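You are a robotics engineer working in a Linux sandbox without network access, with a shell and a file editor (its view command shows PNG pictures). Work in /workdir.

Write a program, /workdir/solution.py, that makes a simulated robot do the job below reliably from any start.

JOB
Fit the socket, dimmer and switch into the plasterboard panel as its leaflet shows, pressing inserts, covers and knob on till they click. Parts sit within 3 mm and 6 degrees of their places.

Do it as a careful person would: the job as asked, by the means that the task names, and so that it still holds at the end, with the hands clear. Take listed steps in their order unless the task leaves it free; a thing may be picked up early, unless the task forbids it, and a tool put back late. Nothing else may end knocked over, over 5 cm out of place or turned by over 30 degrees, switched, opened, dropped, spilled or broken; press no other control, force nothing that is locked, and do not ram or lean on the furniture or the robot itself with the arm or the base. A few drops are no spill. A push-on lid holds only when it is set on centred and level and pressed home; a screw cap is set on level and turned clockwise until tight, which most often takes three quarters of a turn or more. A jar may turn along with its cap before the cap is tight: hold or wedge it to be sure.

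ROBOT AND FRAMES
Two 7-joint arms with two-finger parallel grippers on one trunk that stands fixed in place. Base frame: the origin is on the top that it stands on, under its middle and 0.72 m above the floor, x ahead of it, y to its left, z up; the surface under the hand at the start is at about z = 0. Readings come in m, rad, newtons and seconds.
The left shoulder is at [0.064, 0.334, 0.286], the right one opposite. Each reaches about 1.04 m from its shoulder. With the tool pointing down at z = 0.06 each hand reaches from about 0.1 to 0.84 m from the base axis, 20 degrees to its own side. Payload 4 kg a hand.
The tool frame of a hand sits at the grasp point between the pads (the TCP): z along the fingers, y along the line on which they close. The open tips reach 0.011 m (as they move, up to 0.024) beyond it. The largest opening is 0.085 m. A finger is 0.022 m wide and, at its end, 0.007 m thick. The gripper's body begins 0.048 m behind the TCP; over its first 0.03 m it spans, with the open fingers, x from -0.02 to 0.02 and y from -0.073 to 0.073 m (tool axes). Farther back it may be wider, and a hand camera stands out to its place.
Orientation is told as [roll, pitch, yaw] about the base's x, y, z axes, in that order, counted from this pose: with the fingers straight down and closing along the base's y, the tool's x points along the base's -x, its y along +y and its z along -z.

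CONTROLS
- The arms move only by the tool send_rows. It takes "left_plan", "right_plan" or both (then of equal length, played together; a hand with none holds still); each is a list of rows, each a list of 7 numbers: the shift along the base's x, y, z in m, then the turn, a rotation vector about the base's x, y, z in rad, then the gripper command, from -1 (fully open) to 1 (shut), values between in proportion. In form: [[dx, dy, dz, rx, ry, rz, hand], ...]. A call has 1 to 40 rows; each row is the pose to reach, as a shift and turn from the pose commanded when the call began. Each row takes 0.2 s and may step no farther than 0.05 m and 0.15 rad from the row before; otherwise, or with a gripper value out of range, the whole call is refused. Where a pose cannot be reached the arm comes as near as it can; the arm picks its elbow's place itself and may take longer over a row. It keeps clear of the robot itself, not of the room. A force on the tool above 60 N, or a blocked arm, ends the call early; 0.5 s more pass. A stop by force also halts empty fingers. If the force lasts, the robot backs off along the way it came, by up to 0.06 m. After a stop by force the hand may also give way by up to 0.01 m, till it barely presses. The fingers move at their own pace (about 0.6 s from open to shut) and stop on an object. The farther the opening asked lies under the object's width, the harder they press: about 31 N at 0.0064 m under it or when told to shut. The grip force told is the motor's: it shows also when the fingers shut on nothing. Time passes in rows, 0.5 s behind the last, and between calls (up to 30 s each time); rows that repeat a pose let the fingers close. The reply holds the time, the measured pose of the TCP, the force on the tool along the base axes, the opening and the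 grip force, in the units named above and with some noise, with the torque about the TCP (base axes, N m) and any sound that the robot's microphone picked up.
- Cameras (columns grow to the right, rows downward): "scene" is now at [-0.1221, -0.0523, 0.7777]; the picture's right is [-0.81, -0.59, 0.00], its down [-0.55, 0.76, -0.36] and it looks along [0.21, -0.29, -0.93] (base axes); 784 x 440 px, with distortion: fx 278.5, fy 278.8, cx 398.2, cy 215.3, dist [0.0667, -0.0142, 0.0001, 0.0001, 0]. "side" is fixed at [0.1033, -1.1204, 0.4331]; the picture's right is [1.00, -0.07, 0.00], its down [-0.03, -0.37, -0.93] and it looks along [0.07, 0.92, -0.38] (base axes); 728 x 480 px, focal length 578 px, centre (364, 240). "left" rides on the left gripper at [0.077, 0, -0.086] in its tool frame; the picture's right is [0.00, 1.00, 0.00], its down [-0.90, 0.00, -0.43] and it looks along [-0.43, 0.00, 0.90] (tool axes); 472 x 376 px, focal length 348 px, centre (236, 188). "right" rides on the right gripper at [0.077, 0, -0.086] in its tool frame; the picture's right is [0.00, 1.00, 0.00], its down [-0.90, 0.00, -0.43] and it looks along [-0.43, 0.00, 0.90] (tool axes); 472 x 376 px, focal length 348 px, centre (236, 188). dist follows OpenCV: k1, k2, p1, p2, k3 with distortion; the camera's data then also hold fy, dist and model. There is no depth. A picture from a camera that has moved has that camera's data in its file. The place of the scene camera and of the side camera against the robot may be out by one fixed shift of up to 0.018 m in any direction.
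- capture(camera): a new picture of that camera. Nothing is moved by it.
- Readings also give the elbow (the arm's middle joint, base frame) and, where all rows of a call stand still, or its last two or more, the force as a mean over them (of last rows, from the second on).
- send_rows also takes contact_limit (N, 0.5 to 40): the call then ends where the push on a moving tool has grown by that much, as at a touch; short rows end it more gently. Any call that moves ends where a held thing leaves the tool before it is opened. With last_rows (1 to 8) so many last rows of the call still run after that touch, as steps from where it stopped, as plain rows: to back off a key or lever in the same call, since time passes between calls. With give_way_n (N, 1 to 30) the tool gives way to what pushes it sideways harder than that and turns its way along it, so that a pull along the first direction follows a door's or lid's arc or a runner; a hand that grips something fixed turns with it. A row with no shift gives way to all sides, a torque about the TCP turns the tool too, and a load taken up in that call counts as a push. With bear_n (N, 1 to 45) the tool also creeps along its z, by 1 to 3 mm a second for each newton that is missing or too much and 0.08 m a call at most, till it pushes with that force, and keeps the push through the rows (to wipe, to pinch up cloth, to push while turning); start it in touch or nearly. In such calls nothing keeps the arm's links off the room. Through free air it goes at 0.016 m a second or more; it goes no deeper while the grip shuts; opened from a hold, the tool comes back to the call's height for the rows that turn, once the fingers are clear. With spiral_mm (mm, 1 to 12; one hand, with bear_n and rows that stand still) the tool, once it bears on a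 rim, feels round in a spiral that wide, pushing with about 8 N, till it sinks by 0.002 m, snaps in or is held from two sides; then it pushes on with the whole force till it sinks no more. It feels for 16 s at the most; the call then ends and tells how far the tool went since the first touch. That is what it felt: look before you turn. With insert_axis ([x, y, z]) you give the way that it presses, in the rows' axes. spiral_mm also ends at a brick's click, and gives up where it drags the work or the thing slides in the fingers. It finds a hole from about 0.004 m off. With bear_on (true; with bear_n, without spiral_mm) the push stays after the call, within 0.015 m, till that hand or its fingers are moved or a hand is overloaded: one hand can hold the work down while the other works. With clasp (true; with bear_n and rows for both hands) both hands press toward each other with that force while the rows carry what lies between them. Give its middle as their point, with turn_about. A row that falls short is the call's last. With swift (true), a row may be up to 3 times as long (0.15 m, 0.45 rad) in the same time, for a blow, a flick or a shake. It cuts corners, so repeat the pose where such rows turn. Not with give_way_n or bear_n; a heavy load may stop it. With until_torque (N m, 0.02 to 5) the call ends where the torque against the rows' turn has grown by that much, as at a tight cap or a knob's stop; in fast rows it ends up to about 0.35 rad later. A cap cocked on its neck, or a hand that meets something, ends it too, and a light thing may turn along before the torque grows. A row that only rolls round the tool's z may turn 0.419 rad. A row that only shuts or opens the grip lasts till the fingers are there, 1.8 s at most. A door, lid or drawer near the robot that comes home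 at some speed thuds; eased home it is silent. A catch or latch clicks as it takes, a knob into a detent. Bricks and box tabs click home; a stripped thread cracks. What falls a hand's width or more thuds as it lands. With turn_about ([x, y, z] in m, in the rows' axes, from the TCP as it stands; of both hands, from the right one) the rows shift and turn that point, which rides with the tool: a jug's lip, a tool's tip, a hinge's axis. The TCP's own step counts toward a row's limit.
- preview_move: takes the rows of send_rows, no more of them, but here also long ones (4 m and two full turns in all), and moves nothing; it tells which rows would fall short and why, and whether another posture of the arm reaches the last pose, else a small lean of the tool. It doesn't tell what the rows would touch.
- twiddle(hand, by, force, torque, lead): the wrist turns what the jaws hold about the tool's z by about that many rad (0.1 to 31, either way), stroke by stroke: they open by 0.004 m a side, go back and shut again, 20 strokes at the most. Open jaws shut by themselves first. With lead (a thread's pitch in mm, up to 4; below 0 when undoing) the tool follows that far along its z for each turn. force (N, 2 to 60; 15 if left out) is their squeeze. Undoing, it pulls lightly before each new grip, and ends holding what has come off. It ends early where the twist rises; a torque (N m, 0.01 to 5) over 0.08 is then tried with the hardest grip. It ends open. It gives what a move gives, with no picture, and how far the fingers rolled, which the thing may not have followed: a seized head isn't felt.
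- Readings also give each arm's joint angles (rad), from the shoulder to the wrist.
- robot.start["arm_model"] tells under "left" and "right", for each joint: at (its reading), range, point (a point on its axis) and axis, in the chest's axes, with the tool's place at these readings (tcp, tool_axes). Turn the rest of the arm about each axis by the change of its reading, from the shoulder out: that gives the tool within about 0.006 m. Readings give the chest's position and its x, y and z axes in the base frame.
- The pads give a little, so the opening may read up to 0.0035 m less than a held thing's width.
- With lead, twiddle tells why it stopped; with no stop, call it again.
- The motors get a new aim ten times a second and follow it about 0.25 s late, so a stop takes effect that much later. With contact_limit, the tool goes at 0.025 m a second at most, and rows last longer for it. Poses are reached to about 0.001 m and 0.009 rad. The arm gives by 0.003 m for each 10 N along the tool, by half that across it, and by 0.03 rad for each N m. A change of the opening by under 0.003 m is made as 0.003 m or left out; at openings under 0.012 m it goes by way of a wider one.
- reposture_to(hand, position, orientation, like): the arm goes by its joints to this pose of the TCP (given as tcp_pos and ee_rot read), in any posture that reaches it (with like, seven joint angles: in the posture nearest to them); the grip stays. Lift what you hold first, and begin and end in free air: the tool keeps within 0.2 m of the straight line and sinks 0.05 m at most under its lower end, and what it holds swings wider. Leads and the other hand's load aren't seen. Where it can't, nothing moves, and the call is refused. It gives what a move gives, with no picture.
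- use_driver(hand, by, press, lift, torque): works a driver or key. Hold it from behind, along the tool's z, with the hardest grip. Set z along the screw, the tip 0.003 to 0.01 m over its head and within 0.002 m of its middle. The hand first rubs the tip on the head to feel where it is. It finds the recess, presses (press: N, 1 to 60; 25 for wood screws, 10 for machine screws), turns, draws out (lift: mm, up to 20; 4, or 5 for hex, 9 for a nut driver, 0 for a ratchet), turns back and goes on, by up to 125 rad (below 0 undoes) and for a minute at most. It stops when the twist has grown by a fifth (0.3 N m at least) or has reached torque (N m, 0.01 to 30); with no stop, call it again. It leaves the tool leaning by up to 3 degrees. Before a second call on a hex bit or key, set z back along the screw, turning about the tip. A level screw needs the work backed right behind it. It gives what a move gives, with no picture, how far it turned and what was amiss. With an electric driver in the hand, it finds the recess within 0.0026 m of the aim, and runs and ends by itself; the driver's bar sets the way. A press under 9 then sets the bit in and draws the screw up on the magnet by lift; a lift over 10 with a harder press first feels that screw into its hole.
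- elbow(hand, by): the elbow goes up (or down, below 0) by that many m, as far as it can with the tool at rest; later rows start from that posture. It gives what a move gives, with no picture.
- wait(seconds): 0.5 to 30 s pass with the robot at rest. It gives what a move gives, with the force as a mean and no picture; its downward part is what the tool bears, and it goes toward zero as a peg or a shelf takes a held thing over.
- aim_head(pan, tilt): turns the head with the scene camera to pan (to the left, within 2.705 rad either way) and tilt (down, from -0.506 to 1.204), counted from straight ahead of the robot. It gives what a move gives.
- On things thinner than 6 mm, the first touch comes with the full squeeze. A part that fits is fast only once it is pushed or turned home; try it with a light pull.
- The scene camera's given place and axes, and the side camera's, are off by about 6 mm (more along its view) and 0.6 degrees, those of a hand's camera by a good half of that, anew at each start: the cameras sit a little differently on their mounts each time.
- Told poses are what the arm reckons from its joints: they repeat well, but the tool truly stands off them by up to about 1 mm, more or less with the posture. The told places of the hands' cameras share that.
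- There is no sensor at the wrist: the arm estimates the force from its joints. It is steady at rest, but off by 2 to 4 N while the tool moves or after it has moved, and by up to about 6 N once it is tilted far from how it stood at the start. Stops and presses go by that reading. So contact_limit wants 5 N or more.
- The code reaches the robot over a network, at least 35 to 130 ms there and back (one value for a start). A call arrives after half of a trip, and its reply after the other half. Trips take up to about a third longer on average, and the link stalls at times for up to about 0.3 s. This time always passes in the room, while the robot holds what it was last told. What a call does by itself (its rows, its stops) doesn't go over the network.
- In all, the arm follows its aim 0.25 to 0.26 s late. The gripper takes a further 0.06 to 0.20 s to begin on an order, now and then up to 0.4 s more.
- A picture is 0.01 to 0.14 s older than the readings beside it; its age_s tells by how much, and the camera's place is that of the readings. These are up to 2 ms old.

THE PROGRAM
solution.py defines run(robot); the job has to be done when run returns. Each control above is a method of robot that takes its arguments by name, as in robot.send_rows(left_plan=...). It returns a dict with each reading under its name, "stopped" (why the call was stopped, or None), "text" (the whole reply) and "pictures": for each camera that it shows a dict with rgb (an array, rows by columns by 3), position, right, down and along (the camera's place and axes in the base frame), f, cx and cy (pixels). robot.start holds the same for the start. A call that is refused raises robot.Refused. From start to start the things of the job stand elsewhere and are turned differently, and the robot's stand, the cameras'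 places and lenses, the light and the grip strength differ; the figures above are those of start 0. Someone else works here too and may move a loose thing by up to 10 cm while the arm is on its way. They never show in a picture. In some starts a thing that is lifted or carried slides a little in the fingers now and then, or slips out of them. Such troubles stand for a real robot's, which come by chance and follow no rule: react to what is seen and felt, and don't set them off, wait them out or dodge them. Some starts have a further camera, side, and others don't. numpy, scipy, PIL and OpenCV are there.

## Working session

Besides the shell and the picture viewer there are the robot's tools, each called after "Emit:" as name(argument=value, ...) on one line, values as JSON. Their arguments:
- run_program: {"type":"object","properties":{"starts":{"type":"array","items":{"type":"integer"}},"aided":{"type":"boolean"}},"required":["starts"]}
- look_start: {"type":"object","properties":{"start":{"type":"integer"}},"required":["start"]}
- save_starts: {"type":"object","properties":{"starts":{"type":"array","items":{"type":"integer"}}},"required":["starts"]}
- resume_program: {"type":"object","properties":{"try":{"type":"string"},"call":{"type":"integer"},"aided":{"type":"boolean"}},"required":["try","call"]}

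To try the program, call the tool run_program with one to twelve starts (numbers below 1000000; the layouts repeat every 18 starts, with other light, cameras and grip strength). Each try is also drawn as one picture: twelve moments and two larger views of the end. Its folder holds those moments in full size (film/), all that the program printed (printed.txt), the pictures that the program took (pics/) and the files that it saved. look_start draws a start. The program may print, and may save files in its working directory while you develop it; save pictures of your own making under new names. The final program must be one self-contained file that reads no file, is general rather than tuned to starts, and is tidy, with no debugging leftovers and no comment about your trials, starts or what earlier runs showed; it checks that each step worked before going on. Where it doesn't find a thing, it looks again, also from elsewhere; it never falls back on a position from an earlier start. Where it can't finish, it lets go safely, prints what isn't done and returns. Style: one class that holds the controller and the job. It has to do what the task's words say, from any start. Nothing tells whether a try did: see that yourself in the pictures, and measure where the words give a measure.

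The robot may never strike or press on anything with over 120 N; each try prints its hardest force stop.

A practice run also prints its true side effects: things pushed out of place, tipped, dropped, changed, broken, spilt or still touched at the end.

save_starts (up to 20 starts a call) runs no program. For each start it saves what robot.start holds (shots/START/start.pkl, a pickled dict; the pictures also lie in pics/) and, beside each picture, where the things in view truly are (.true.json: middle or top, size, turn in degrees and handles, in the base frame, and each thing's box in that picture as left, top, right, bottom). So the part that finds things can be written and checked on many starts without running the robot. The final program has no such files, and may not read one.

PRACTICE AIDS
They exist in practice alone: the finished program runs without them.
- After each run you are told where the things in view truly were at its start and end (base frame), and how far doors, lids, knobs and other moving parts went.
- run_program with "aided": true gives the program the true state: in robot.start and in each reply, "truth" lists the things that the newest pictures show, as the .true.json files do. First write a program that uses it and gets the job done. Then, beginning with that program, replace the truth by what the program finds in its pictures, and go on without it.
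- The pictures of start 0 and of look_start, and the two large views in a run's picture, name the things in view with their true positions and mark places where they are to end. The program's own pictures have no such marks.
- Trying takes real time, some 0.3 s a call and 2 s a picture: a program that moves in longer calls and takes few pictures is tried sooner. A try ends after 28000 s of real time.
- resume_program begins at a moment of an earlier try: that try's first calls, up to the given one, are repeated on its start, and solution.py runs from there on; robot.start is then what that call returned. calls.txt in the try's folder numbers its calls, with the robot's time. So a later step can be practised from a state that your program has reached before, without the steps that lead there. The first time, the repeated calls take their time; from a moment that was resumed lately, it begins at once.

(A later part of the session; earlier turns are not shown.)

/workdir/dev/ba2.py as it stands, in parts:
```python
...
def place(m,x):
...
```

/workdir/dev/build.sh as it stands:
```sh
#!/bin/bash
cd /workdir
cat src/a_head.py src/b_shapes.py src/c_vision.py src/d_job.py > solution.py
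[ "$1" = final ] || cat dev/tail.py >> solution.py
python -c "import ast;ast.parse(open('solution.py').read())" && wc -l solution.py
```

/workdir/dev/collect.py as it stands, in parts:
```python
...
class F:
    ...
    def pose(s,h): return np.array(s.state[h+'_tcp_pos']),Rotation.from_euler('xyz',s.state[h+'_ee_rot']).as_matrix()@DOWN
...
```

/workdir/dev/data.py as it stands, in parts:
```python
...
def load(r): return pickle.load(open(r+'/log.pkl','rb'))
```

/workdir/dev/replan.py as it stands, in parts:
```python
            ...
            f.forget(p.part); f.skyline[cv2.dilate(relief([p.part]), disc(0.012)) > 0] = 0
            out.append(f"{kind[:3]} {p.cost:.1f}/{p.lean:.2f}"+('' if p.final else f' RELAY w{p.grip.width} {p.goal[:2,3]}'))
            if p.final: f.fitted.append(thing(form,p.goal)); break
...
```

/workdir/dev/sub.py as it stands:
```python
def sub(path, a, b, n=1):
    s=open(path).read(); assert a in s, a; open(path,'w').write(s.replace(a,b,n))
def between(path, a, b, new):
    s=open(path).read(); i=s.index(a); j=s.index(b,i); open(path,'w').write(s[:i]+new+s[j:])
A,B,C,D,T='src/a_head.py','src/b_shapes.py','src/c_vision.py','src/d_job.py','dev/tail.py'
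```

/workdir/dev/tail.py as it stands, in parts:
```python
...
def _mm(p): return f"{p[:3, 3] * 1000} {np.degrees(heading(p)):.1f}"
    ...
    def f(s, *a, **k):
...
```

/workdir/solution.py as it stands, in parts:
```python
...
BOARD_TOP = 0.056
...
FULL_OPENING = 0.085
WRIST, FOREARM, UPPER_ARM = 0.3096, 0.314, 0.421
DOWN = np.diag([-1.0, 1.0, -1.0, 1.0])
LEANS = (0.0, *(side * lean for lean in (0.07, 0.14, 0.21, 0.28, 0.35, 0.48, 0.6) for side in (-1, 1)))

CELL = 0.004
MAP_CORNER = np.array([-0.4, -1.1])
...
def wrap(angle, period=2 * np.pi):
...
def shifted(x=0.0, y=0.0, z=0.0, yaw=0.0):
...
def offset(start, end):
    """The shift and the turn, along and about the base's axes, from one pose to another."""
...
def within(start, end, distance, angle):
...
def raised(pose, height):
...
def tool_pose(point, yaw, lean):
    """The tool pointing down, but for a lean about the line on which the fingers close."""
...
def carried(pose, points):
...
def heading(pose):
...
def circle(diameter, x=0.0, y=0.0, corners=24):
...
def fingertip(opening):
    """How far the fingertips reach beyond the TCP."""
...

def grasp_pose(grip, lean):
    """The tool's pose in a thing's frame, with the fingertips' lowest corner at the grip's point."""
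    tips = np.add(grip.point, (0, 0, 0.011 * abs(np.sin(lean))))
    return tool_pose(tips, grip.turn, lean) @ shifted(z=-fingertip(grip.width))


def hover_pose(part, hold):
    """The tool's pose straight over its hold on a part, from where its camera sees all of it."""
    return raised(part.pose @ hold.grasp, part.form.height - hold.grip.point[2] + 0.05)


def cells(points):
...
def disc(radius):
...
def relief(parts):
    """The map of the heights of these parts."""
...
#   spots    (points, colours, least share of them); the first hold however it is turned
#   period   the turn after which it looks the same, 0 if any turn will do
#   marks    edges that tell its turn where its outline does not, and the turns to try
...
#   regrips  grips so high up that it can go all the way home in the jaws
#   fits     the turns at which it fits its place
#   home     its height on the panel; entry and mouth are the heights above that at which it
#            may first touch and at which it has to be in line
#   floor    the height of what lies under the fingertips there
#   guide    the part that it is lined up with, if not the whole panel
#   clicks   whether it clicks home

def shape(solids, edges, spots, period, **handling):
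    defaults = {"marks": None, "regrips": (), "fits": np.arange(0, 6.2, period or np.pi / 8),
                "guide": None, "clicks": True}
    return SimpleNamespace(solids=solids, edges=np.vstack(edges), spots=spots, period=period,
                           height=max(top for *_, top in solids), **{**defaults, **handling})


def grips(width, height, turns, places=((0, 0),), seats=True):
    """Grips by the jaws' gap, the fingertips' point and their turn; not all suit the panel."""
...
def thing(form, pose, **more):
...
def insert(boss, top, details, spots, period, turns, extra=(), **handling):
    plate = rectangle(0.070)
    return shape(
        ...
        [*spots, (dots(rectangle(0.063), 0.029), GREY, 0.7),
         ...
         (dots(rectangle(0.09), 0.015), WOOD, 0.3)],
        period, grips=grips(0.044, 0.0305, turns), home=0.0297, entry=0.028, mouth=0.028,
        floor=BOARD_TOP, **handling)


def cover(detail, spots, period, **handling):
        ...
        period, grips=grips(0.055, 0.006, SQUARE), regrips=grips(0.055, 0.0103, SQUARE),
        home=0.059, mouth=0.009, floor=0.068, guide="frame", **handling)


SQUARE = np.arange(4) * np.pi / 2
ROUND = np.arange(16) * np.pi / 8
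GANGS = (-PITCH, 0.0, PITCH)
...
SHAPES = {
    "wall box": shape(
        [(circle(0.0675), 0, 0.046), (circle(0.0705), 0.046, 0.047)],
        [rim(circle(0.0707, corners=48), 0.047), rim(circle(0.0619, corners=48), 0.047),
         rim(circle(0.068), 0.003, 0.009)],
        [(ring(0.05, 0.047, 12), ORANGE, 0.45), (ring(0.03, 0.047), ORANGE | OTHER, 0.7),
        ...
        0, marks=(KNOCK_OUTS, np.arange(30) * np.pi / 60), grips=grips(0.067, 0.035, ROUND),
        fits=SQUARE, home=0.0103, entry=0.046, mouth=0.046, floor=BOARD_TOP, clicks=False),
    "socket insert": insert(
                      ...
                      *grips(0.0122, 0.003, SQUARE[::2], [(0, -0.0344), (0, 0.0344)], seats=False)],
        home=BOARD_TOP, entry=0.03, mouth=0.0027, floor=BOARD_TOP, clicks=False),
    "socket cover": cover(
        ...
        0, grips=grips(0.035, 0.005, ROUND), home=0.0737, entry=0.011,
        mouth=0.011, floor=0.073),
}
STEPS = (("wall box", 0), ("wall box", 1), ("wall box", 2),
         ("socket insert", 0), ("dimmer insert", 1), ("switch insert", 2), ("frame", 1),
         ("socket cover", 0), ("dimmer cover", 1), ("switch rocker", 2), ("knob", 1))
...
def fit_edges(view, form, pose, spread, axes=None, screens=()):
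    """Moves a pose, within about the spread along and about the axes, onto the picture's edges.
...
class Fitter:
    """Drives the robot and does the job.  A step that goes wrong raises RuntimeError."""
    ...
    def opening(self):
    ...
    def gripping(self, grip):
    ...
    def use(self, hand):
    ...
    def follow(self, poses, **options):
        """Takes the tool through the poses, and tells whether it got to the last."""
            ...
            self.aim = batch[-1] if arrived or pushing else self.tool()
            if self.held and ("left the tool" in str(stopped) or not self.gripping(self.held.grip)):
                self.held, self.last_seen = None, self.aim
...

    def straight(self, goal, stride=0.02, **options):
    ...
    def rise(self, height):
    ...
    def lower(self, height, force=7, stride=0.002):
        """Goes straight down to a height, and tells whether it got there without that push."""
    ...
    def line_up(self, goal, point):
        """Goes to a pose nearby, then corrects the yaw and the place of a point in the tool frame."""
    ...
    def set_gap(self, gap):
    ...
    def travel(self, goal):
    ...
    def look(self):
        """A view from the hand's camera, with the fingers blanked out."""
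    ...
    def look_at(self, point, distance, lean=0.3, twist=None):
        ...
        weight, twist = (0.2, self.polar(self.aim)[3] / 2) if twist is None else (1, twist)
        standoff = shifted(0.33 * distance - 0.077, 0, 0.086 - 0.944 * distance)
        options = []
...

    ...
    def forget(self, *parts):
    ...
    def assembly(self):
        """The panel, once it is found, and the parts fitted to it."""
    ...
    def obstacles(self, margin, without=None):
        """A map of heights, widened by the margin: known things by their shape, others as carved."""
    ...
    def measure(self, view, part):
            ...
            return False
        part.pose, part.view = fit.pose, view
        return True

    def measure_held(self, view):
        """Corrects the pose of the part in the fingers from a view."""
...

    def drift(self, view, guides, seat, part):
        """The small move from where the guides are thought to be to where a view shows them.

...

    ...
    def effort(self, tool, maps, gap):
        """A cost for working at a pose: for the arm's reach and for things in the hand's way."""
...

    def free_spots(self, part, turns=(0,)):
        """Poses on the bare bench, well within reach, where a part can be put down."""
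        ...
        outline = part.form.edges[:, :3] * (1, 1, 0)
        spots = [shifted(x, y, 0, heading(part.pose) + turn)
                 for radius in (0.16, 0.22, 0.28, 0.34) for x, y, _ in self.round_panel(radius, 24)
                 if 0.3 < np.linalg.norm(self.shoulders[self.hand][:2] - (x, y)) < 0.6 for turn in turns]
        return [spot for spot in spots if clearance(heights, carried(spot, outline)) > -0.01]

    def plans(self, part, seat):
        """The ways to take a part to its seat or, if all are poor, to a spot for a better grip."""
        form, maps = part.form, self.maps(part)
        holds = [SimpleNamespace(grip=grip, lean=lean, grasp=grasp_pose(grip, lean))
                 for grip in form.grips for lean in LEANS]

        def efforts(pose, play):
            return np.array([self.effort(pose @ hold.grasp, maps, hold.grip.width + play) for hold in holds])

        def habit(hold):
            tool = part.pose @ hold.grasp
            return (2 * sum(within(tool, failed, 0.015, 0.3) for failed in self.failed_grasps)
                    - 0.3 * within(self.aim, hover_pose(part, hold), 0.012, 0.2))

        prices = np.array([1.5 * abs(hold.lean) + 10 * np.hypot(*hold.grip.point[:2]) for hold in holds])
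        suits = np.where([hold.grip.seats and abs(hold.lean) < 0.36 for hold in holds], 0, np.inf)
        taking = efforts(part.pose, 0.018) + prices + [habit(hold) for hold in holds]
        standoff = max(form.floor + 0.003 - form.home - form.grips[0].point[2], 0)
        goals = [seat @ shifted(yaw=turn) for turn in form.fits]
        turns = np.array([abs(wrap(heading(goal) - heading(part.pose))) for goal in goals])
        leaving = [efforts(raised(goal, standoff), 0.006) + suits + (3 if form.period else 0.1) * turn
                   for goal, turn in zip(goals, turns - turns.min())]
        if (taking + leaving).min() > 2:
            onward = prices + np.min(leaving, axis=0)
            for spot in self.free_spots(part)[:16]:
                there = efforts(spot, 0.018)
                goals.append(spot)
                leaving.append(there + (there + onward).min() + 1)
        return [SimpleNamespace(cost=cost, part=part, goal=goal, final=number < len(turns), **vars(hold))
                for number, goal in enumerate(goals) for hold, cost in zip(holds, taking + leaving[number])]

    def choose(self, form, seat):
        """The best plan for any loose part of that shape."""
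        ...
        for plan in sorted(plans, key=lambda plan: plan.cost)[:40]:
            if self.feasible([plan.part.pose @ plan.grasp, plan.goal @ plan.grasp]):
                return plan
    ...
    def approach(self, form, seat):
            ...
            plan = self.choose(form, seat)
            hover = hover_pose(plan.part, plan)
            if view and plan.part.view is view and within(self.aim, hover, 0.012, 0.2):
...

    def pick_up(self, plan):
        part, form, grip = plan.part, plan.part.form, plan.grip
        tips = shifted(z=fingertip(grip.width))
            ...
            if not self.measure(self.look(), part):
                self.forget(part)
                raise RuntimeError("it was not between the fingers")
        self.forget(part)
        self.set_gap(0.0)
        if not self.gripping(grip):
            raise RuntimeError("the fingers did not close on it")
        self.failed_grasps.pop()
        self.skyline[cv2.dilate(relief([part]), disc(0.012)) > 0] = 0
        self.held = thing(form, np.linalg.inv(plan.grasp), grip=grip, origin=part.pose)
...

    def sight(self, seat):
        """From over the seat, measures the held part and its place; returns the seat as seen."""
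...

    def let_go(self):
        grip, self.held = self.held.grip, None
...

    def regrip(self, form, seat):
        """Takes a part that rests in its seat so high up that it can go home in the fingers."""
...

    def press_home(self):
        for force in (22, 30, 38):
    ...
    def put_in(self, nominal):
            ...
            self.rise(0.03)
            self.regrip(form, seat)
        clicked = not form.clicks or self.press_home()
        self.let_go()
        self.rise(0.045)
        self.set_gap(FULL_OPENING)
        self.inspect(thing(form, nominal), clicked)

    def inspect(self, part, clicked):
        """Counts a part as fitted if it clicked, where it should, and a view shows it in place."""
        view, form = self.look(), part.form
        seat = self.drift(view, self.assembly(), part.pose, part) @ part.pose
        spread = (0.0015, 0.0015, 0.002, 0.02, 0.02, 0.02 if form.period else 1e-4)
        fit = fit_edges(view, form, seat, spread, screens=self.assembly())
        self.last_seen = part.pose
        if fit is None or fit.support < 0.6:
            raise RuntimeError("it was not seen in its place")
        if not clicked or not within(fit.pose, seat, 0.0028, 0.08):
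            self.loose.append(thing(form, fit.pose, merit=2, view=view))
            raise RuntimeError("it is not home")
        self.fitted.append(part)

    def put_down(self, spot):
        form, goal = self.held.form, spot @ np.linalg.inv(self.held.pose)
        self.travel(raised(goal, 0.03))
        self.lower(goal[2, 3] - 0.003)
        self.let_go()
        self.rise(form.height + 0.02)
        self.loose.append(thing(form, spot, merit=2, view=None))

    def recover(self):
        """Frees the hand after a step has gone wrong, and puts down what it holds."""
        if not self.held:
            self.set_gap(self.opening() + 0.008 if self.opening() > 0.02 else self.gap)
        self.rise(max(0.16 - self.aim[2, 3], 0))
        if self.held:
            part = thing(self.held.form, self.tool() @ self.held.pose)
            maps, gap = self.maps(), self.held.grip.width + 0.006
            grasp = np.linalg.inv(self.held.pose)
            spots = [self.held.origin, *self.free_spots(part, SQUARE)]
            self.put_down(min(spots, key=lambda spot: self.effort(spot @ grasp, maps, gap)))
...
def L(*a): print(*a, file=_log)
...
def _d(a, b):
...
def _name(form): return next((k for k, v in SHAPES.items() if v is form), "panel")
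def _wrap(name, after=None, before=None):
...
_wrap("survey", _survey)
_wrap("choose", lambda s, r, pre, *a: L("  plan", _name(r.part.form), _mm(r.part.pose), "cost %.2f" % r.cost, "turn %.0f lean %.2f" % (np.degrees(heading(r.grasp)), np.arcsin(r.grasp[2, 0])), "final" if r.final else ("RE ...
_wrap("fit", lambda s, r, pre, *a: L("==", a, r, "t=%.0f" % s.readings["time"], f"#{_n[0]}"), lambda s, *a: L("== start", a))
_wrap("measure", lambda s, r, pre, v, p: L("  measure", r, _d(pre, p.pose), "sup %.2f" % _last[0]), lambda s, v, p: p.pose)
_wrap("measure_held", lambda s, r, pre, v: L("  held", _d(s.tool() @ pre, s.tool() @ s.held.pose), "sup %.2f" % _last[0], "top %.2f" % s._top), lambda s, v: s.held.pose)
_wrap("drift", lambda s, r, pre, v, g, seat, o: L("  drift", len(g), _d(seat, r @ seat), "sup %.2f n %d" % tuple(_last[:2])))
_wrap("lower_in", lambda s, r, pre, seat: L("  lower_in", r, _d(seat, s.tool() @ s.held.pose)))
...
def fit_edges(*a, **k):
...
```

View /tmp/m.png

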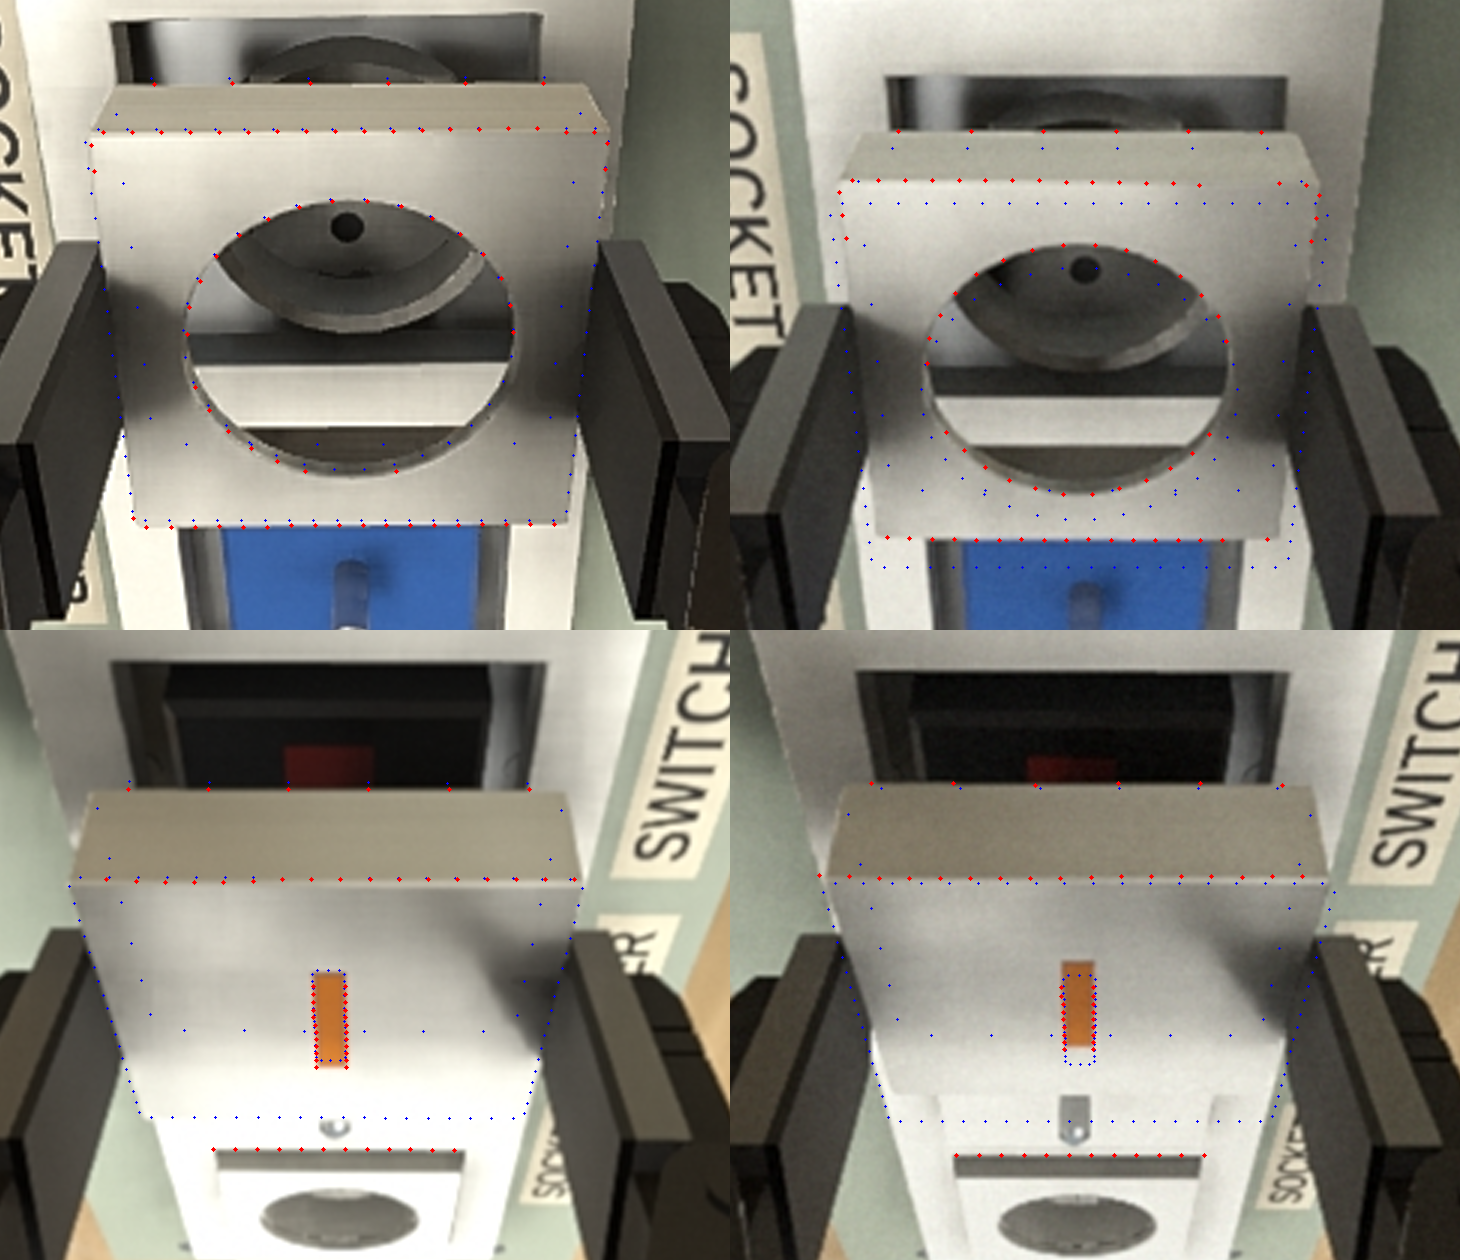

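```bash
cd /workdir && python - <<'E'
exec(open('dev/sub.py').read())
sub(A,'DOWN = np.diag','CAMERA = np.array([0.077, 0.0, -0.086])\nDOWN = np.diag')
sub(D,'standoff = shifted(0.33 * distance - 0.077, 0, 0.086 - 0.944 * distance)','standoff = shifted(*(np.array([0.33, 0, -0.944]) * distance - CAMERA))')
sub(B,'''#   home     its height on the panel; entry and mouth are the heights above that at which it
#            may first touch and at which it has to be in line
''','''#   home     its height on the panel; entry, mouth and inside are the heights above that at
#            which it may first touch, at which it has to be in line, and below which it is in
''')
sub(B,'entry=0.028, mouth=0.028,','entry=0.028, mouth=0.028, inside=0.025,')
sub(B,'mouth=0.009,','mouth=0.009, inside=0.006,')
sub(B,'mouth=0.046,','mouth=0.046, inside=0.043,')
sub(B,'mouth=0.0027,','mouth=0.0027, inside=0.0007,')
sub(B,'mouth=0.011,','mouth=0.011, inside=0.008,')
sub(B,'#   clicks   whether it clicks home\n','#   clicks   whether it clicks home\n#   spins    whether it can turn in its place and has to be set square\n')
sub(B,'"clicks": True}','"clicks": True, "spins": False}')
sub(B,'floor=BOARD_TOP, **handling)','floor=BOARD_TOP, spins=True, **handling)')
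between(D,'    def measure_held(','    def drift(','''    def fit_held(self, view, spread):
        """A fit of the part in the fingers, with the spread along and about the jaws' level axes."""
        tool = self.tool()
        axes = shifted(*carried(tool, np.array([0, 0, fingertip(self.opening())])), heading(tool))
        fit = fit_edges(view, self.held.form, tool @ self.held.pose, spread, axes)
        if fit is None:
            raise RuntimeError("it was not seen in the fingers")
        fit.pose = np.linalg.inv(tool) @ fit.pose
        return fit

''')
between(D,'    def sight(','    def let_go(','''    def backdrop(self, over):
        """A pose to the side of this one, where the held part shows against the bare bench."""
        maps, clutter = self.maps(), self.obstacles(0.05)

        def cost(pose):
            eye, middle = carried(pose, np.array([CAMERA, self.held.pose[:3, 3]]))
            behind = middle + (middle - eye) * middle[2] / (eye[2] - middle[2])
            return self.effort(pose, maps, self.held.grip.width) + (clutter[tuple(cells(behind))] > 0.005)

        return min((shifted(*side * self.panel[:3, 1]) @ over
                    for side in (-0.11, 0.11, -0.16, 0.16, -0.21, 0.21)), key=cost)

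    def sight(self, seat):
        """From over the seat, measures the held part and its place; returns the seat as seen."""
        held, form = self.held, self.held.form
        over = raised(seat, form.entry + 0.018)
        self.travel(over @ np.linalg.inv(held.pose))
        view = self.look()
        fit = self.fit_held(view, FIRM)
        if fit.support < 0.85 or not within(fit.pose, held.pose, 0.0018, 0.025):
            self.travel(self.backdrop(self.aim))
            view = self.look()
            held.pose = max((self.fit_held(view, spread) for spread in (FIRM, SLID)),
                            key=lambda fit: fit.support).pose
            fit = self.fit_held(view, FIRM)
            if fit.support < 0.66:
                raise RuntimeError("it was not seen in the fingers")
            self.travel(over @ np.linalg.inv(fit.pose))
            view = self.look()
        held.pose = fit.pose
        guides = [part for part in self.fitted if part.form is SHAPES.get(form.guide)] or self.assembly()
        return self.drift(view, guides, seat, thing(form, self.tool() @ held.pose)) @ seat

    def wiggle(self):
        """Rubs round in a small circle, bearing down lightly."""
        middle = raised(self.aim, self.tool()[2, 3] - self.aim[2, 3] - 0.0025)
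        self.follow([middle, *(shifted(x, y) @ middle for diameter in (0.002, 0.0034)
                               for x, y in circle(diameter, corners=10)), middle, middle])

    def spiral(self):
        self.follow([self.aim] * 5, bear_n=10, spiral_mm=4, insert_axis=[0, 0, -1])

    def lower_in(self, seat):
        """Lowers the held part into its seat till it or the fingers touch; tells if it went in."""
        form, goal = self.held.form, seat @ np.linalg.inv(self.held.pose)
        self.line_up(raised(goal, form.mouth + 0.003), self.held.pose)
        for search in (None, self.wiggle, self.spiral):
            if search:
                search()
            self.lower(goal[2, 3] - 0.004)
            if self.tool()[2, 3] < goal[2, 3] + form.inside:
                return True
        return False

''')
sub(A,'CELL = 0.004','''# How far a part may be off, along and about three axes, when its edges are fitted.
FIRM = (0.0015, 0.0005, 0.001, 0.005, 0.02, 0.01)
SLID = (0.006, 0.001, 0.006, 0.02, 0.15, 0.03)

CELL = 0.004''')
between(D,'        clicked = not form.clicks','    def put_down(','''        clicked = not form.clicks or self.press_home()
        part = thing(form, nominal)
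        grasp, grip = np.linalg.inv(self.held.pose), self.held.grip
        for tries_left in (2, 1, 0):
            self.let_go()
            self.rise(0.045)
            self.set_gap(FULL_OPENING)
            seen, seat = self.inspect(part, clicked)
            if not (form.spins and tries_left and abs(offset(seen, seat)[5]) > 0.014):
                break
            self.set_square(thing(form, seat, grip=grip), grasp, offset(seen, seat)[5])
        self.fitted.append(part)

    def inspect(self, part, clicked):
        """Checks in a view that a part is home; returns where the part and its seat are seen."""
        view, form = self.look(), part.form
        seat = self.drift(view, self.assembly(), part.pose, part) @ part.pose
        spread = (0.0015, 0.0015, 0.002, 0.02, 0.02, 0.03 if form.period else 1e-4)
        fit = fit_edges(view, form, seat, spread, screens=self.assembly())
        self.last_seen = part.pose
        if fit is None or fit.support < 0.6:
            raise RuntimeError("it was not seen in its place")
        x, y, z = offset(seat, fit.pose)[:3]
        if not clicked or np.hypot(x, y) > 0.003 or z > min(form.inside, 0.003):
            self.loose.append(thing(form, fit.pose, merit=2, view=view))
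            raise RuntimeError("it is not home")
        return fit.pose, seat

    def set_square(self, part, grasp, turn):
        """Takes hold of a part that is home, and turns it in its place."""
        tool = raised(part.pose @ grasp, 0.001)
        self.gap = part.grip.width + 0.012
        self.line_up(part.pose @ shifted(yaw=-turn) @ np.linalg.inv(part.pose) @ tool, np.linalg.inv(grasp))
        self.close_on(part, grasp)
        self.follow([tool] * 3)

''')
sub(D,'''        self.forget(part)
        self.set_gap(0.0)
        if not self.gripping(grip):
            raise RuntimeError("the fingers did not close on it")
        self.failed_grasps.pop()
        self.skyline[cv2.dilate(relief([part]), disc(0.012)) > 0] = 0
        self.held = thing(form, np.linalg.inv(plan.grasp), grip=grip, origin=part.pose)
''','''        self.forget(part)
        self.close_on(part, plan)
        self.failed_grasps.pop()
        self.skyline[cv2.dilate(relief([part]), disc(0.012)) > 0] = 0
''')
sub(D,'''    def pick_up(self, plan):''','''    def close_on(self, part, hold):
        self.set_gap(0.0)
        if not self.gripping(hold.grip):
            raise RuntimeError("the fingers did not close on it")
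        self.held = thing(part.form, np.linalg.inv(hold.grasp), hold=hold, origin=part.pose)

    def pick_up(self, plan):''')
s=open(D).read().replace('self.held.grip','self.held.hold.grip'); open(D,'w').write(s)
between(D,'    def regrip(','    def press_home(','''    def regrip(self, part):
        """Takes a part that rests in its seat so high up that it can go home in the fingers."""
        maps = self.maps()
        hold = min(holds(part.form.regrips), key=lambda hold: 3 * abs(hold.lean) + self.effort(
            raised(part.pose @ hold.grasp, 0.002), maps, hold.grip.width + 0.006))
        tool, reach = part.pose @ hold.grasp, fingertip(hold.grip.width)
        self.travel(raised(tool, 0.03))
        self.line_up(raised(tool, 0.002), shifted(z=reach))
        self.lower(self.aim[2, 3] - 0.012, stride=0.001)
        self.rise(reach - fingertip(self.opening()) + 0.0025)
        self.close_on(part, hold)

''')
sub(D,'self.regrip(form, seat)','self.regrip(thing(form, seat))')
sub(D,'''        part = thing(form, nominal)
        grasp, grip = np.linalg.inv(self.held.pose), self.held.hold.grip
''','''        part, hold = thing(form, nominal), self.held.hold
''')
sub(D,'self.set_square(thing(form, seat, grip=grip), grasp, offset(seen, seat)[5])','self.set_square(thing(form, seat), hold, offset(seen, seat)[5])')
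between(D,'    def set_square(','    def put_down(','''    def set_square(self, part, hold, turn):
        """Takes hold of a part that is home, and turns it in its place."""
        start, end = (part.pose @ shifted(z=0.001, yaw=yaw) @ hold.grasp for yaw in (-turn, 0))
        self.gap = hold.grip.width + 0.012
        self.line_up(start, np.linalg.inv(hold.grasp))
        self.close_on(part, hold)
        self.follow([end] * 3)

''')
between(A,'def grasp_pose(','def hover_pose(','''def holds(grips):
    """Each grip at each lean, with its grasp: the tool's pose in the thing's frame."""
    result = []
    for grip, lean in itertools.product(grips, LEANS):
        tips = np.add(grip.point, (0, 0, 0.011 * abs(np.sin(lean))))
        grasp = tool_pose(tips, grip.turn, lean) @ shifted(z=-fingertip(grip.width))
        result.append(SimpleNamespace(grip=grip, lean=lean, grasp=grasp))
    return result


''')
between(D,'    def plans(self, part, seat):','    def choose(','''    def plans(self, part, seat):
        """The ways to take a part to its seat or, if all are poor, to a spot for a better grip."""
        form, maps, ways = part.form, self.maps(part), holds(part.form.grips)

        def efforts(pose, play):
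            return np.array([self.effort(pose @ hold.grasp, maps, hold.grip.width + play) for hold in ways])

        def habit(hold):
            tool = part.pose @ hold.grasp
            return (2 * sum(within(tool, failed, 0.015, 0.3) for failed in self.failed_grasps)
                    - 0.3 * within(self.aim, hover_pose(part, hold), 0.012, 0.2))

        prices = np.array([1.5 * abs(hold.lean) + 10 * np.hypot(*hold.grip.point[:2]) for hold in ways])
        suits = np.where([hold.grip.seats and abs(hold.lean) < 0.36 for hold in ways], 0, np.inf)
        taking = efforts(part.pose, 0.018) + prices + [habit(hold) for hold in ways]
        standoff = max(form.floor + 0.003 - form.home - form.grips[0].point[2], 0)
        turn = heading(part.pose) - heading(seat)
        turns = [turn - wrap(turn, form.repeat)] if form.repeat else ROUND
        goals = [seat @ shifted(yaw=turn) for turn in turns]
        leaving = [efforts(raised(goal, standoff), 0.006) + suits for goal in goals]
        if (taking + leaving).min() > 2:
            onward = prices + np.min(leaving, axis=0)
            for spot in self.free_spots(part)[:16]:
                there = efforts(spot, 0.018)
                goals.append(spot)
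                leaving.append(there + (there + onward).min() + 1)
        return [SimpleNamespace(cost=cost, part=part, hold=hold, goal=goal, final=number < len(turns))
                for number, goal in enumerate(goals) for hold, cost in zip(ways, taking + leaving[number])]

''')
s=open(D).read().replace('plan.grasp','plan.hold.grasp').replace('plan.grip','plan.hold.grip').replace('hover_pose(plan.part, plan)','hover_pose(plan.part, plan.hold)').replace('self.close_on(part, plan)','self.close_on(part, plan.hold)'); open(D,'w').write(s)
sub(B,'"fits": np.arange(0, 6.2, period or np.pi / 8)','"repeat": period')
sub(B,'#   fits     the turns at which it fits its place\n','#   repeat   the turn after which it fits its place again, 0 if any turn will do\n')
sub(B,'#   period   the turn after which it looks the same, 0 if any turn will do','#   period   the turn after which its outline is the same, 0 if it is round')
sub(B,'fits=SQUARE,','repeat=np.pi / 2,')
sub(D,'def free_spots(self, part, turns=(0,)):','def free_spots(self, part):')
sub(D,'heading(part.pose) + turn)','heading(part.pose))')
sub(D,' < 0.6 for turn in turns]',' < 0.6]')
sub(D,'self.free_spots(part, SQUARE)','self.free_spots(part)')
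# refresh the turn by the marks when measuring
sub(D,'''        part.pose, part.view = fit.pose, view
''','''        part.pose, part.view = fit.pose, view
''')
sub(T,'np.degrees(heading(r.grasp)), np.arcsin(r.grasp[2, 0])','np.degrees(heading(r.hold.grasp)), r.hold.lean')
between(T,'_wrap("measure_held"','_wrap("drift"','''_wrap("fit_held", lambda s, r, pre, v, sp: L("  held", "SLID" if sp is SLID else "", _d(s.tool() @ s.held.pose, s.tool() @ r.pose), "sup %.2f" % r.support, "top %.2f" % s._top))
_wrap("wiggle", lambda s, r, pre: L("  WIGGLE sank %.1f" % ((pre - s.tool()[2, 3]) * 1000), s.readings[s.hand + "_ft_force"]), lambda s: s.tool()[2, 3])
_wrap("set_square", lambda s, r, pre, p, h, t: L("  SQUARE %.0f" % (t * 1000), s.readings[s.hand + "_ft_force"], s.readings[s.hand + "_moment"]))
''')
sub('dev/replan.py','{p.lean:.2f}','{p.hold.lean:.2f}'); sub('dev/replan.py','p.grip.width','p.hold.grip.width')
E
dev/build.sh; python dev/replan.py 021_start{4,5,6,7,8,9}
cat > dev/inject.py <<'E'

_lower_in = Fitter.lower_in
def _inj(s, seat):
    k = _name(s.held.form)
    if k == "socket insert": seat = seat @ shifted(yaw=-0.07)
    if k == "frame": seat = seat @ shifted(0.001, -0.0012)
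    if k == "dimmer cover": seat = seat @ shifted(0.0012, 0.001)
    if k == "switch rocker": seat = seat @ shifted(-0.0028, 0.001)
    return _lower_in(s, seat)
Fitter.lower_in = _inj
E
cat dev/inject.py >> solution.py
```

```text
1237 solution.py
021_start4 1s wal 0.1/-0.07; wal 0.2/-0.14; wal 0.3/-0.14; soc 0.1/-0.07; dim 0.3/-0.14; swi 0.2/-0.14; fra 2.7/-0.35 RELAY w0.0122 [ 0.42 -0.13]; fra 0.7/-0.21; soc 0.1/0.00; dim 0.3/-0.14; swi 0.7/-0.35; kno 1.5/-0.35
021_start5 2s wal 0.1/-0.07; wal 0.2/-0.14; wal 1.6/-0.14 RELAY w0.067 [ 0.19 -0.01]; wal 0.3/-0.14; soc 0.1/-0.07; dim 0.5/-0.14; swi 2.0/-0.14 RELAY w0.044 [0.26 0.  ]; swi 0.2/-0.14; fra 2.0/0.00 RELAY w0.0122 [ 0.45 -0.39]; fra 0.6/-0.28; soc 1.9/0.48 RELAY w0.055 [ 0.19 -0.01]; soc 0.1/0.00; dim 0.3/-0.14; swi 0.2/-0.14; kno 0.2/-0.14
021_start6 1s wal 0.1/-0.07; wal 0.2/-0.14; wal 0.3/-0.21; soc 0.1/-0.07; dim 0.3/-0.21; swi 0.5/-0.14; fra 0.6/-0.28; soc 0.4/-0.21; dim 0.6/-0.28; swi 0.7/-0.35; kno 0.2/-0.14
021_start7 1s wal 0.1/-0.07; wal 0.2/-0.14; wal 0.5/-0.21; soc 0.1/-0.07; dim 1.5/-0.14 RELAY w0.044 [ 0.4  -0.52]; dim 0.2/-0.14; swi 1.3/0.00 RELAY w0.044 [ 0.4  -0.52]; swi 0.2/-0.14; fra 1.0/-0.35; soc 0.1/0.00; dim 0.2/-0.14; swi 0.7/-0.35; kno 2.0/-0.48 RELAY w0.035 [ 0.26 -0.06]; kno 0.2/-0.14
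021_start8 1s wal 0.1/-0.07; wal 0.3/-0.14; wal 1.2/-0.28; soc 0.1/-0.07; dim 2.3/-0.48 RELAY w0.044 [ 0.46 -0.48]; dim 0.6/-0.28; swi 0.2/-0.14; fra 7.4/0.21; soc 1.1/-0.21; dim 0.3/-0.14; swi 0.2/-0.14; kno 0.2/-0.14
021_start9 2s wal 0.1/-0.07; wal 0.2/-0.14; wal 0.4/-0.21; soc 0.1/-0.07; dim 0.3/-0.21; swi 1.3/0.00 RELAY w0.044 [ 0.46 -0.48]; swi 0.2/-0.14; fra 1.3/-0.35; soc 0.6/-0.35; dim 0.2/-0.14; swi 0.2/-0.14; kno 10.5/-0.14
```

Emit:
run_program(starts=[5,7])

```text
start 5: the program ran to its end; ended at 741 s after 425 calls; force stops 0; side effects: none; picture: runs/022_start5/film.png
truly, at the start (base frame, m): wall box middle [0.137, -0.076, 0.024], turned -67.0 degrees; wall box middle [0.286, -0.037, 0.024], turned -103.0 degrees; wall box middle [0.475, -0.162, 0.024], turned -83.0 degrees; triple frame middle [0.372, -0.255, 0.006], turned -91.0 degrees; socket insert middle [0.443, -0.448, 0.02], turned -94.0 degrees; dimmer insert middle [0.2, -0.519, 0.028], turned -102.0 degrees; switch insert middle [0.316, -0.475, 0.02], turned -75.0 degrees; socket cover middle [0.156, 0.09, 0.007], turned -56.0 degrees; dimmer cover middle [0.245, -0.615, 0.007], turned -56.0 degrees; switch rocker middle [0.383, 0.005, 0.007], turned -95.0 degrees; dimmer knob middle [0.385, -0.595, 0.008], turned -96.0 degrees; worn stator middle [0.34, 0.155, 0.05], turned -90.0 degrees; panel leaflet middle [0.654, -0.256, 0.133], turned -87.0 degrees; wing nut middle [0.43, 0.17, 0.012], turned -120.0 degrees; new stator middle [0.24, 0.16, 0.05], turned -90.0 degrees
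truly, at the end (base frame, m): wall box middle [0.26, -0.208, 0.034], turned -91.0 degrees; wall box middle [0.26, -0.28, 0.034], turned -92.0 degrees; wall box middle [0.26, -0.352, 0.034], turned -94.0 degrees; triple frame middle [0.372, -0.255, 0.006], turned -91.0 degrees; socket insert middle [0.26, -0.209, 0.05], turned -94.0 degrees; dimmer insert middle [0.26, -0.28, 0.059], turned -89.0 degrees; switch insert middle [0.312, -0.052, 0.026], turned -86.0 degrees; socket cover middle [0.156, 0.09, 0.007], turned -56.0 degrees; dimmer cover middle [0.245, -0.615, 0.007], turned -56.0 degrees; switch rocker middle [0.383, 0.005, 0.007], turned -95.0 degrees; dimmer knob middle [0.385, -0.595, 0.008], turned -96.0 degrees; scrap tray middle [0.275, 0.545, 0.018], turned -90.0 degrees; outlet flange middle [0.405, 0.375, 0.027], turned -87.0 degrees; pump leaflet middle [0.649, 0.335, 0.133], turned -90.0 degrees; wing nut middle [0.43, 0.245, 0.012], turned -70.0 degrees
wall box: it slipped out of the fingers
switch insert: it slipped out of the fingers
switch insert: it was not found
switch insert: it was not found
switch insert: it was not found
switch insert: it was not found
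Not fitted: switch insert, frame, socket cover, dimmer cover, switch rocker, knob

start 7: the program ran to its end; ended at 989 s after 509 calls; force stops 0; side effects: none; picture: runs/022_start7/film.png
truly, at the start (base frame, m): wall box middle [0.218, -0.06, 0.024], turned -80.0 degrees; wall box middle [0.329, -0.056, 0.024], turned -81.0 degrees; wall box middle [0.436, -0.042, 0.024], turned -116.0 degrees; triple frame middle [0.421, -0.286, 0.006], turned -86.0 degrees; socket insert middle [0.383, -0.48, 0.02], turned -88.0 degrees; dimmer insert middle [0.115, -0.528, 0.028], turned -59.0 degrees; switch insert middle [0.259, -0.483, 0.02], turned -81.0 degrees; socket cover middle [0.151, 0.04, 0.007], turned -116.0 degrees; dimmer cover middle [0.25, -0.601, 0.007], turned -63.0 degrees; switch rocker middle [0.317, 0.07, 0.007], turned -55.0 degrees; dimmer knob middle [0.335, -0.657, 0.008], turned -100.0 degrees; panel leaflet middle [0.606, -0.246, 0.133], turned -93.0 degrees; worn stator middle [0.34, 0.155, 0.05], turned -90.0 degrees; wing nut middle [0.43, 0.17, 0.012], turned -120.0 degrees; wing nut middle [0.43, 0.245, 0.012], turned -70.0 degrees
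truly, at the end (base frame, m): wall box middle [0.26, -0.209, 0.034], turned -89.0 degrees; wall box middle [0.26, -0.28, 0.034], turned -90.0 degrees; wall box middle [0.26, -0.351, 0.034], turned -89.0 degrees; triple frame middle [0.262, -0.28, 0.064], turned -91.0 degrees; socket insert middle [0.26, -0.209, 0.05], turned -94.0 degrees; dimmer insert middle [0.26, -0.28, 0.059], turned -91.0 degrees; switch insert middle [0.26, -0.351, 0.05], turned -90.0 degrees; socket cover middle [0.151, 0.04, 0.007], turned -116.0 degrees; dimmer cover middle [0.25, -0.601, 0.007], turned -63.0 degrees; switch rocker middle [0.317, 0.07, 0.007], turned -55.0 degrees; dimmer knob middle [0.335, -0.657, 0.008], turned -100.0 degrees; scrap tray middle [0.275, 0.545, 0.018], turned -90.0 degrees; outlet flange middle [0.405, 0.375, 0.027], turned -87.0 degrees; pump leaflet middle [0.649, 0.335, 0.133], turned -90.0 degrees; wing nut middle [0.43, 0.245, 0.012], turned -70.0 degrees
frame: it did not go in
frame: it did not go in
frame: it is not home
frame: it is not home
frame: it is not home
frame: it is not home
Not fitted: frame, socket cover, dimmer cover, switch rocker, knob
```

```bash
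cd /workdir && sed -n "/start ('socket insert/,/start ('switch insert/p" runs/022_start5/log.txt | grep -v "measure\|plan" | cut -c1-170; sed -n "/start ('switch insert/,\$p" runs/022_start5/log.txt | head -12 | cut -c1-170; grep -B5 -A5 -m1 RECOVER runs/022_start5/log.txt | cut -c1-150
```

```text
== start ('socket insert', 0)
  travel #126 [ 444.5 -447.4  112.7] 175.8 [0.42, -0.28, 0.14, 0.21, -0.07] j [-0.3  0.5 -0.1  1.9  0.1  0.8  0.2]
  travel #141 [ 261.6 -208.8  128.9] 180.0 [0.25, 0.5, 0.15, -0.5, -0.07] j [ 0.3  0.2 -0.2  2.4  0.   0.7 -0.5]
  held  [ 1.  -0.1 -0.1] [ 0. -1. -0.] sup 0.90 top 0.14
  drift 4 [-0.4  0.3 -0.2] [ 0. -0.  3.] sup 0.82 n 213
   #145 t=235 {'contact_limit': 7} z=84.9 tip=62.2 F [-1.5, -1.1, 1.2] w 0.0441 the force on the tool changed by as much 
  lower_in True [ 0.4 -0.3  2.2] [ 0.  2. -6.]
   #146 t=237 {'contact_limit': 22} z=82.0 tip=59.3 F [-0.7, -0.5, -4.2] w 0.0441 the force on the tool changed by as much snap
  pressed True sank 2.9
  drift 4 [-0.3  0.2 -0.1] [-0.  0.  1.] sup 0.86 n 276
  inspect [-0.6 -0.1 -0.4] [ -1.   1. -68.] sup 0.97 n 166
  SQUARE 69 [-1.3, 1.2, 0.1] [-0.03, -0.12, -0.46]
  drift 4 [-0.4  0.  -0.2] [-0.  0.  1.] sup 0.88 n 287
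  inspect [-0.8 -0.3 -0.5] [ -0.   3. -69.] sup 0.94 n 160
  SQUARE 70 [-3.3, -2.4, -0.4] [-0.06, -0.3, -0.43]
  drift 4 [-0.4  0.1 -0.2] [-0.  0.  2.] sup 0.86 n 278
  inspect [-0.8 -0.1 -0.8] [  2.   3. -71.] sup 0.94 n 160
== ('socket insert', 0) True t=268 #170
== start ('dimmer insert', 1)
  travel #172 [ 202.4 -519.3  128.3] 168.0 [0.27, -0.82, 0.15, 0.61, -0.14] j [-0.7  0.2  0.2  2.3  0.1  0.7  0.6]
  travel #186 [ 263.1 -279.8  129.5] 180.0 [0.25, 0.2, 0.15, -0.2, -0.14] j [ 0.   0.2 -0.2  2.4  0.   0.7 -0.2]
  held  [0.4 0.1 1.2] [0. 1. 1.] sup 0.94 top 0.14
  drift 5 [ 0.1 -0.1  0.5] [-1.  0.  1.] sup 0.72 n 273
   #192 t=299 {'contact_limit': 7} z=84.1 tip=60.8 F [-0.4, -0.5, 1.2] w 0.0441 the force on the tool changed by as much 
  lower_in True [-0.3 -0.   1.3] [3. 1. 6.]
   #193 t=301 {'contact_limit': 22} z=84.0 tip=60.7 F [-1.3, -0.2, 1.8] w 0.0441 the force on the tool changed by as much 
   #194 t=303 {'contact_limit': 30} z=83.2 tip=60.0 F [-1.3, -1.4, 1.5] w 0.0441 the force on the tool changed by as much snap
  pressed True sank 0.9
   #195 t=304 {} z=83.1 tip=61.1 F [-1.4, 1.8, 1.8] w 0.0513 None pop
  drift 5 [-0.1 -0.1  0.5] [-0. -0.  0.] sup 0.80 n 361
  inspect [-0.4 -0.2  0.9] [ 7. -0.  8.] sup 0.99 n 157
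== ('dimmer insert', 1) True t=307 #198
== start ('switch insert', 2)
== start ('switch insert', 2)
  plan switch insert [ 315.2 -474.5   -0. ] 105.4 cost 1.95 turn -0 lean -0.14 ('RELAY', '[260.    0.2   0. ] 105.4')
  travel #200 [ 316.  -477.4  111.7] 105.4 [0.33, -0.61, 0.13, -0.69, -0.14] j [-0.4  0.4  0.2  2.2 -0.2  0.7 -0.5]
  plan switch insert [ 315.4 -473.8   -0.2] 105.3 cost 1.12 turn -0 lean 0.00 ('RELAY', '[260.    0.2   0. ] 105.3')
  measure True [ 0.1 -0.2  0.1] [ 0. -0.  1.] sup 0.91
  measure True [-0.1  0.1  0.1] [ 0. -0. -0.] sup 0.92
  travel #209 [260.    0.2  82.5] 105.3 [0.39, 1.03, 0.11, -2.33, 0.0] j [ 1.1  0.5  0.1  2.  -0.1  0.6 -2.2]
   #210 t=330 {'contact_limit': 7} z=52.3 tip=30.2 F [-1.2, -0.7, 0.8] w 0.0441 the force on the tool changed by as much 
  plan switch insert [260.    0.2   0. ] 105.3 cost 0.23 turn 90 lean -0.14 final
  travel #214 [263.    1.  111.7] -164.7 [0.42, 0.95, 0.13, -0.68, -0.14] j [ 0.7  0.6 -0.3  1.9  0.1  0.8 -0.8]
  plan switch insert [260.1   0.1  -0.4] 104.6 cost -0.07 turn 90 lean -0.14 final
  measure True [-0.  -0.   0.3] [ 0. -1.  2.] sup 0.90
  travel #83 [ 472.8 -159.8  115.2] -36.0 [0.43, 0.48, 0.14, 2.04, -0.14] j [ 0.   0.6 -0.7  1.8  0.7  0.9  1.4]
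  plan wall box [ 474.8 -161.6   -0.1] 9.0 cost 1.28 turn -45 lean -0.14 ('RELAY', '[187.6  -9.3   0. ] 9.0')
  measure True [ 0.1 -0.  -0.1] [-0. -0.  0.] sup 0.98
  measure True [ 0.1  0.1 -0.1] [-0.  0.  0.] sup 0.96
   #95 t=165 {} z=165.5 tip=139.7 F [-0.5, -0.5, -0.3] w 0.0159 the held thing left the tool; the comman thud
  RECOVER #95 pic 23  w 0.0159 [297.6 -31.1 165.5] -36.2 sup 0.96 RuntimeError: it slipped out of the fingers
  travel #99 [306.5 -64.3 274.8] -75.0 [0.32, 0.58, 0.28, 1.25, 0.3] j [-0.2  0.2 -0.9  1.9 -0.1  1.   1.2]
  plan wall box [342.4 -57.6  -0.1] 78.0 cost 0.26 turn 90 lean -0.14 final
  travel #102 [344.8 -58.  115.2] 168.0 [0.42, 0.68, 0.14, -0.89, -0.14] j [ 0.5  0.5 -0.3  1.9  0.   0.8 -1. ]
  plan wall box [342.5 -57.5  -0. ] 81.0 cost -0.04 turn 90 lean -0.14 final
  measure True [-0.2 -0.2 -0.1] [ 0. -0. -0.] sup 0.99
```

```bash
cd /workdir && grep -h -A4 "start ('socket insert" -A16 runs/0{19,20,21}_start*/log.txt | grep "lower_in\|pressed\|inspect\|plan.*cost -" | cut -c1-90 | sed 's/.*turn/turn/' | paste - - - - | head -12
cat > dev/mkresume.py <<'E'
import sys,pickle,base64
run,snippet=sys.argv[1],open(sys.argv[2]).read()
src=''.join(open(f'/workdir/src/{n}.py').read() for n in('a_head','b_shapes','c_vision','d_job'))+open('/workdir/dev/tail.py').read()
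st=pickle.load(open(f'/workdir/runs/{run}/state.pkl','rb'))
import zlib
blob=base64.b64encode(zlib.compress(pickle.dumps(st))).decode()
src+=f'''
import base64, zlib
def resumed(robot, n):
    st = pickle.loads(zlib.decompress(base64.b64decode("{blob}")))
    s = Fitter.__new__(Fitter)
    s.robot, s.readings = robot, dict(robot.start)
    s.held = s.last_seen = None; s.gap = FULL_OPENING; s.sounds = ""; s.failed_grasps = []; s._top = 0
    s.__dict__.update(st); s.skyline = st["skyline"].astype(np.float32)
    s.loose = [thing(SHAPES[k], p, merit=2, view=None) for k, p in st["loose"] if k in dict(STEPS[n:])]
    s.fitted = [thing(SHAPES[k], s.panel @ shifted(GANGS[g], 0, SHAPES[k].home)) for k, g in STEPS[:n]]
    s.use(s.hand)
    return s
'''+snippet
open('/workdir/solution.py','w').write(src)
E
cat > /tmp/snip.py <<'E'
def run(robot):
    s = resumed(robot, 3)
    form = SHAPES["socket insert"]; seat = s.panel @ shifted(GANGS[0], 0, form.home)
    s.gap = 0
    def see(tag):
        v = s.look(); f = fit_edges(v, form, raised(seat, s.tool()[2,3]-0.0825), (0.0015, 0.0015, 0.002, 0.02, 0.02, 0.04))
        print(tag, _d(seat, f.pose), "%.2f" % f.support, _mm(s.tool()), s.opening(), s.sounds)
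    see("touched")
    s.lower(s.aim[2, 3] - 0.03, 22, 0.0015)
    see("pressed")
    z = s.aim[2,3]
    for k in range(8):
        s.straight(raised(s.aim, 0.0015)); print(k, _mm(s.tool()), s.readings["right_ft_force"], s.sounds)
    see("pulled")
E
python dev/mkresume.py 021_start5 /tmp/snip.py
```

```text
  lower_in True [ 0.3 -0.3  1.6] [-1. -6.  3.]	  pressed True sank 2.9	  inspect [-0.6 -0.  -0.6] [-2.  3.  8.] sup 0.89 n 153	  lower_in True [ 0.2 -0.3  1.8] [-2. -1. -1.]
  pressed True sank 1.3	  inspect [-0.3 -0.7 -0.5] [ 2.  2. 13.] sup 0.88 n 151	  lower_in True [-0.2  0.1  1.2] [1. 2. 5.]	  pressed True sank 1.3
  inspect [-0.7  0.4 -0.8] [ 1.  1. 31.] sup 0.92 n 157	turn 180 lean -0.07 final	  lower_in True [ 0.1 -0.3  1.5] [-6. -2. -5.]	  pressed True sank 1.3
  inspect [ 0.1 -0.5 -0.4] [ -3.  -6. -11.] sup 0.98 n 169	turn 90 lean -0.07 final	  lower_in True [ 0.2 -0.2  1.9] [2. 3. 6.]	  pressed True sank 1.0
  inspect [-0.9  0.6 -1.1] [-0.  2.  4.] sup 0.97 n 166	turn 90 lean -0.07 final	  lower_in True [0.3 0.1 1.7] [ 1. -2. -4.]	  pressed True sank 2.3
  inspect [-0.7  0.6 -1. ] [-2.  3. 10.] sup 0.98 n 167	turn 90 lean -0.07 final	  lower_in True [-0.   0.1  2.4] [-5.  1. -1.]	  pressed True sank 2.9
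  inspect [-0.5 -0.1 -0.8] [ -2.   3. -75.] sup 0.98 n 167	turn 90 lean -0.07 final	  lower_in True [ 0.4 -0.3  2.1] [-3.  5.  0.]	  pressed True sank 2.4
  inspect [-0.7  0.2 -0.6] [ 3.  1. -8.] sup 0.85 n 147	turn 90 lean -0.07 final	  lower_in True [ 0.3 -0.1  1.7] [-2.  2. -2.]	  pressed True sank 1.2
  inspect [-0.4 -0.2 -0.5] [-1.  6.  0.] sup 0.94 n 161	turn 90 lean -0.07 final	  lower_in True [ 0.8 -0.3  1.8] [-2.  5. -1.]	  pressed True sank 1.6
  inspect [-0.9 -0.2 -0.4] [-3.  6. -1.] sup 0.97 n 167	turn 112 lean -0.07 final	  lower_in True [-0.1  0.2  1.8] [3. 0. 5.]	  pressed True sank 1.7
  inspect [-0.8 -0.2 -0.8] [1. 2. 3.] sup 0.95 n 163			
```

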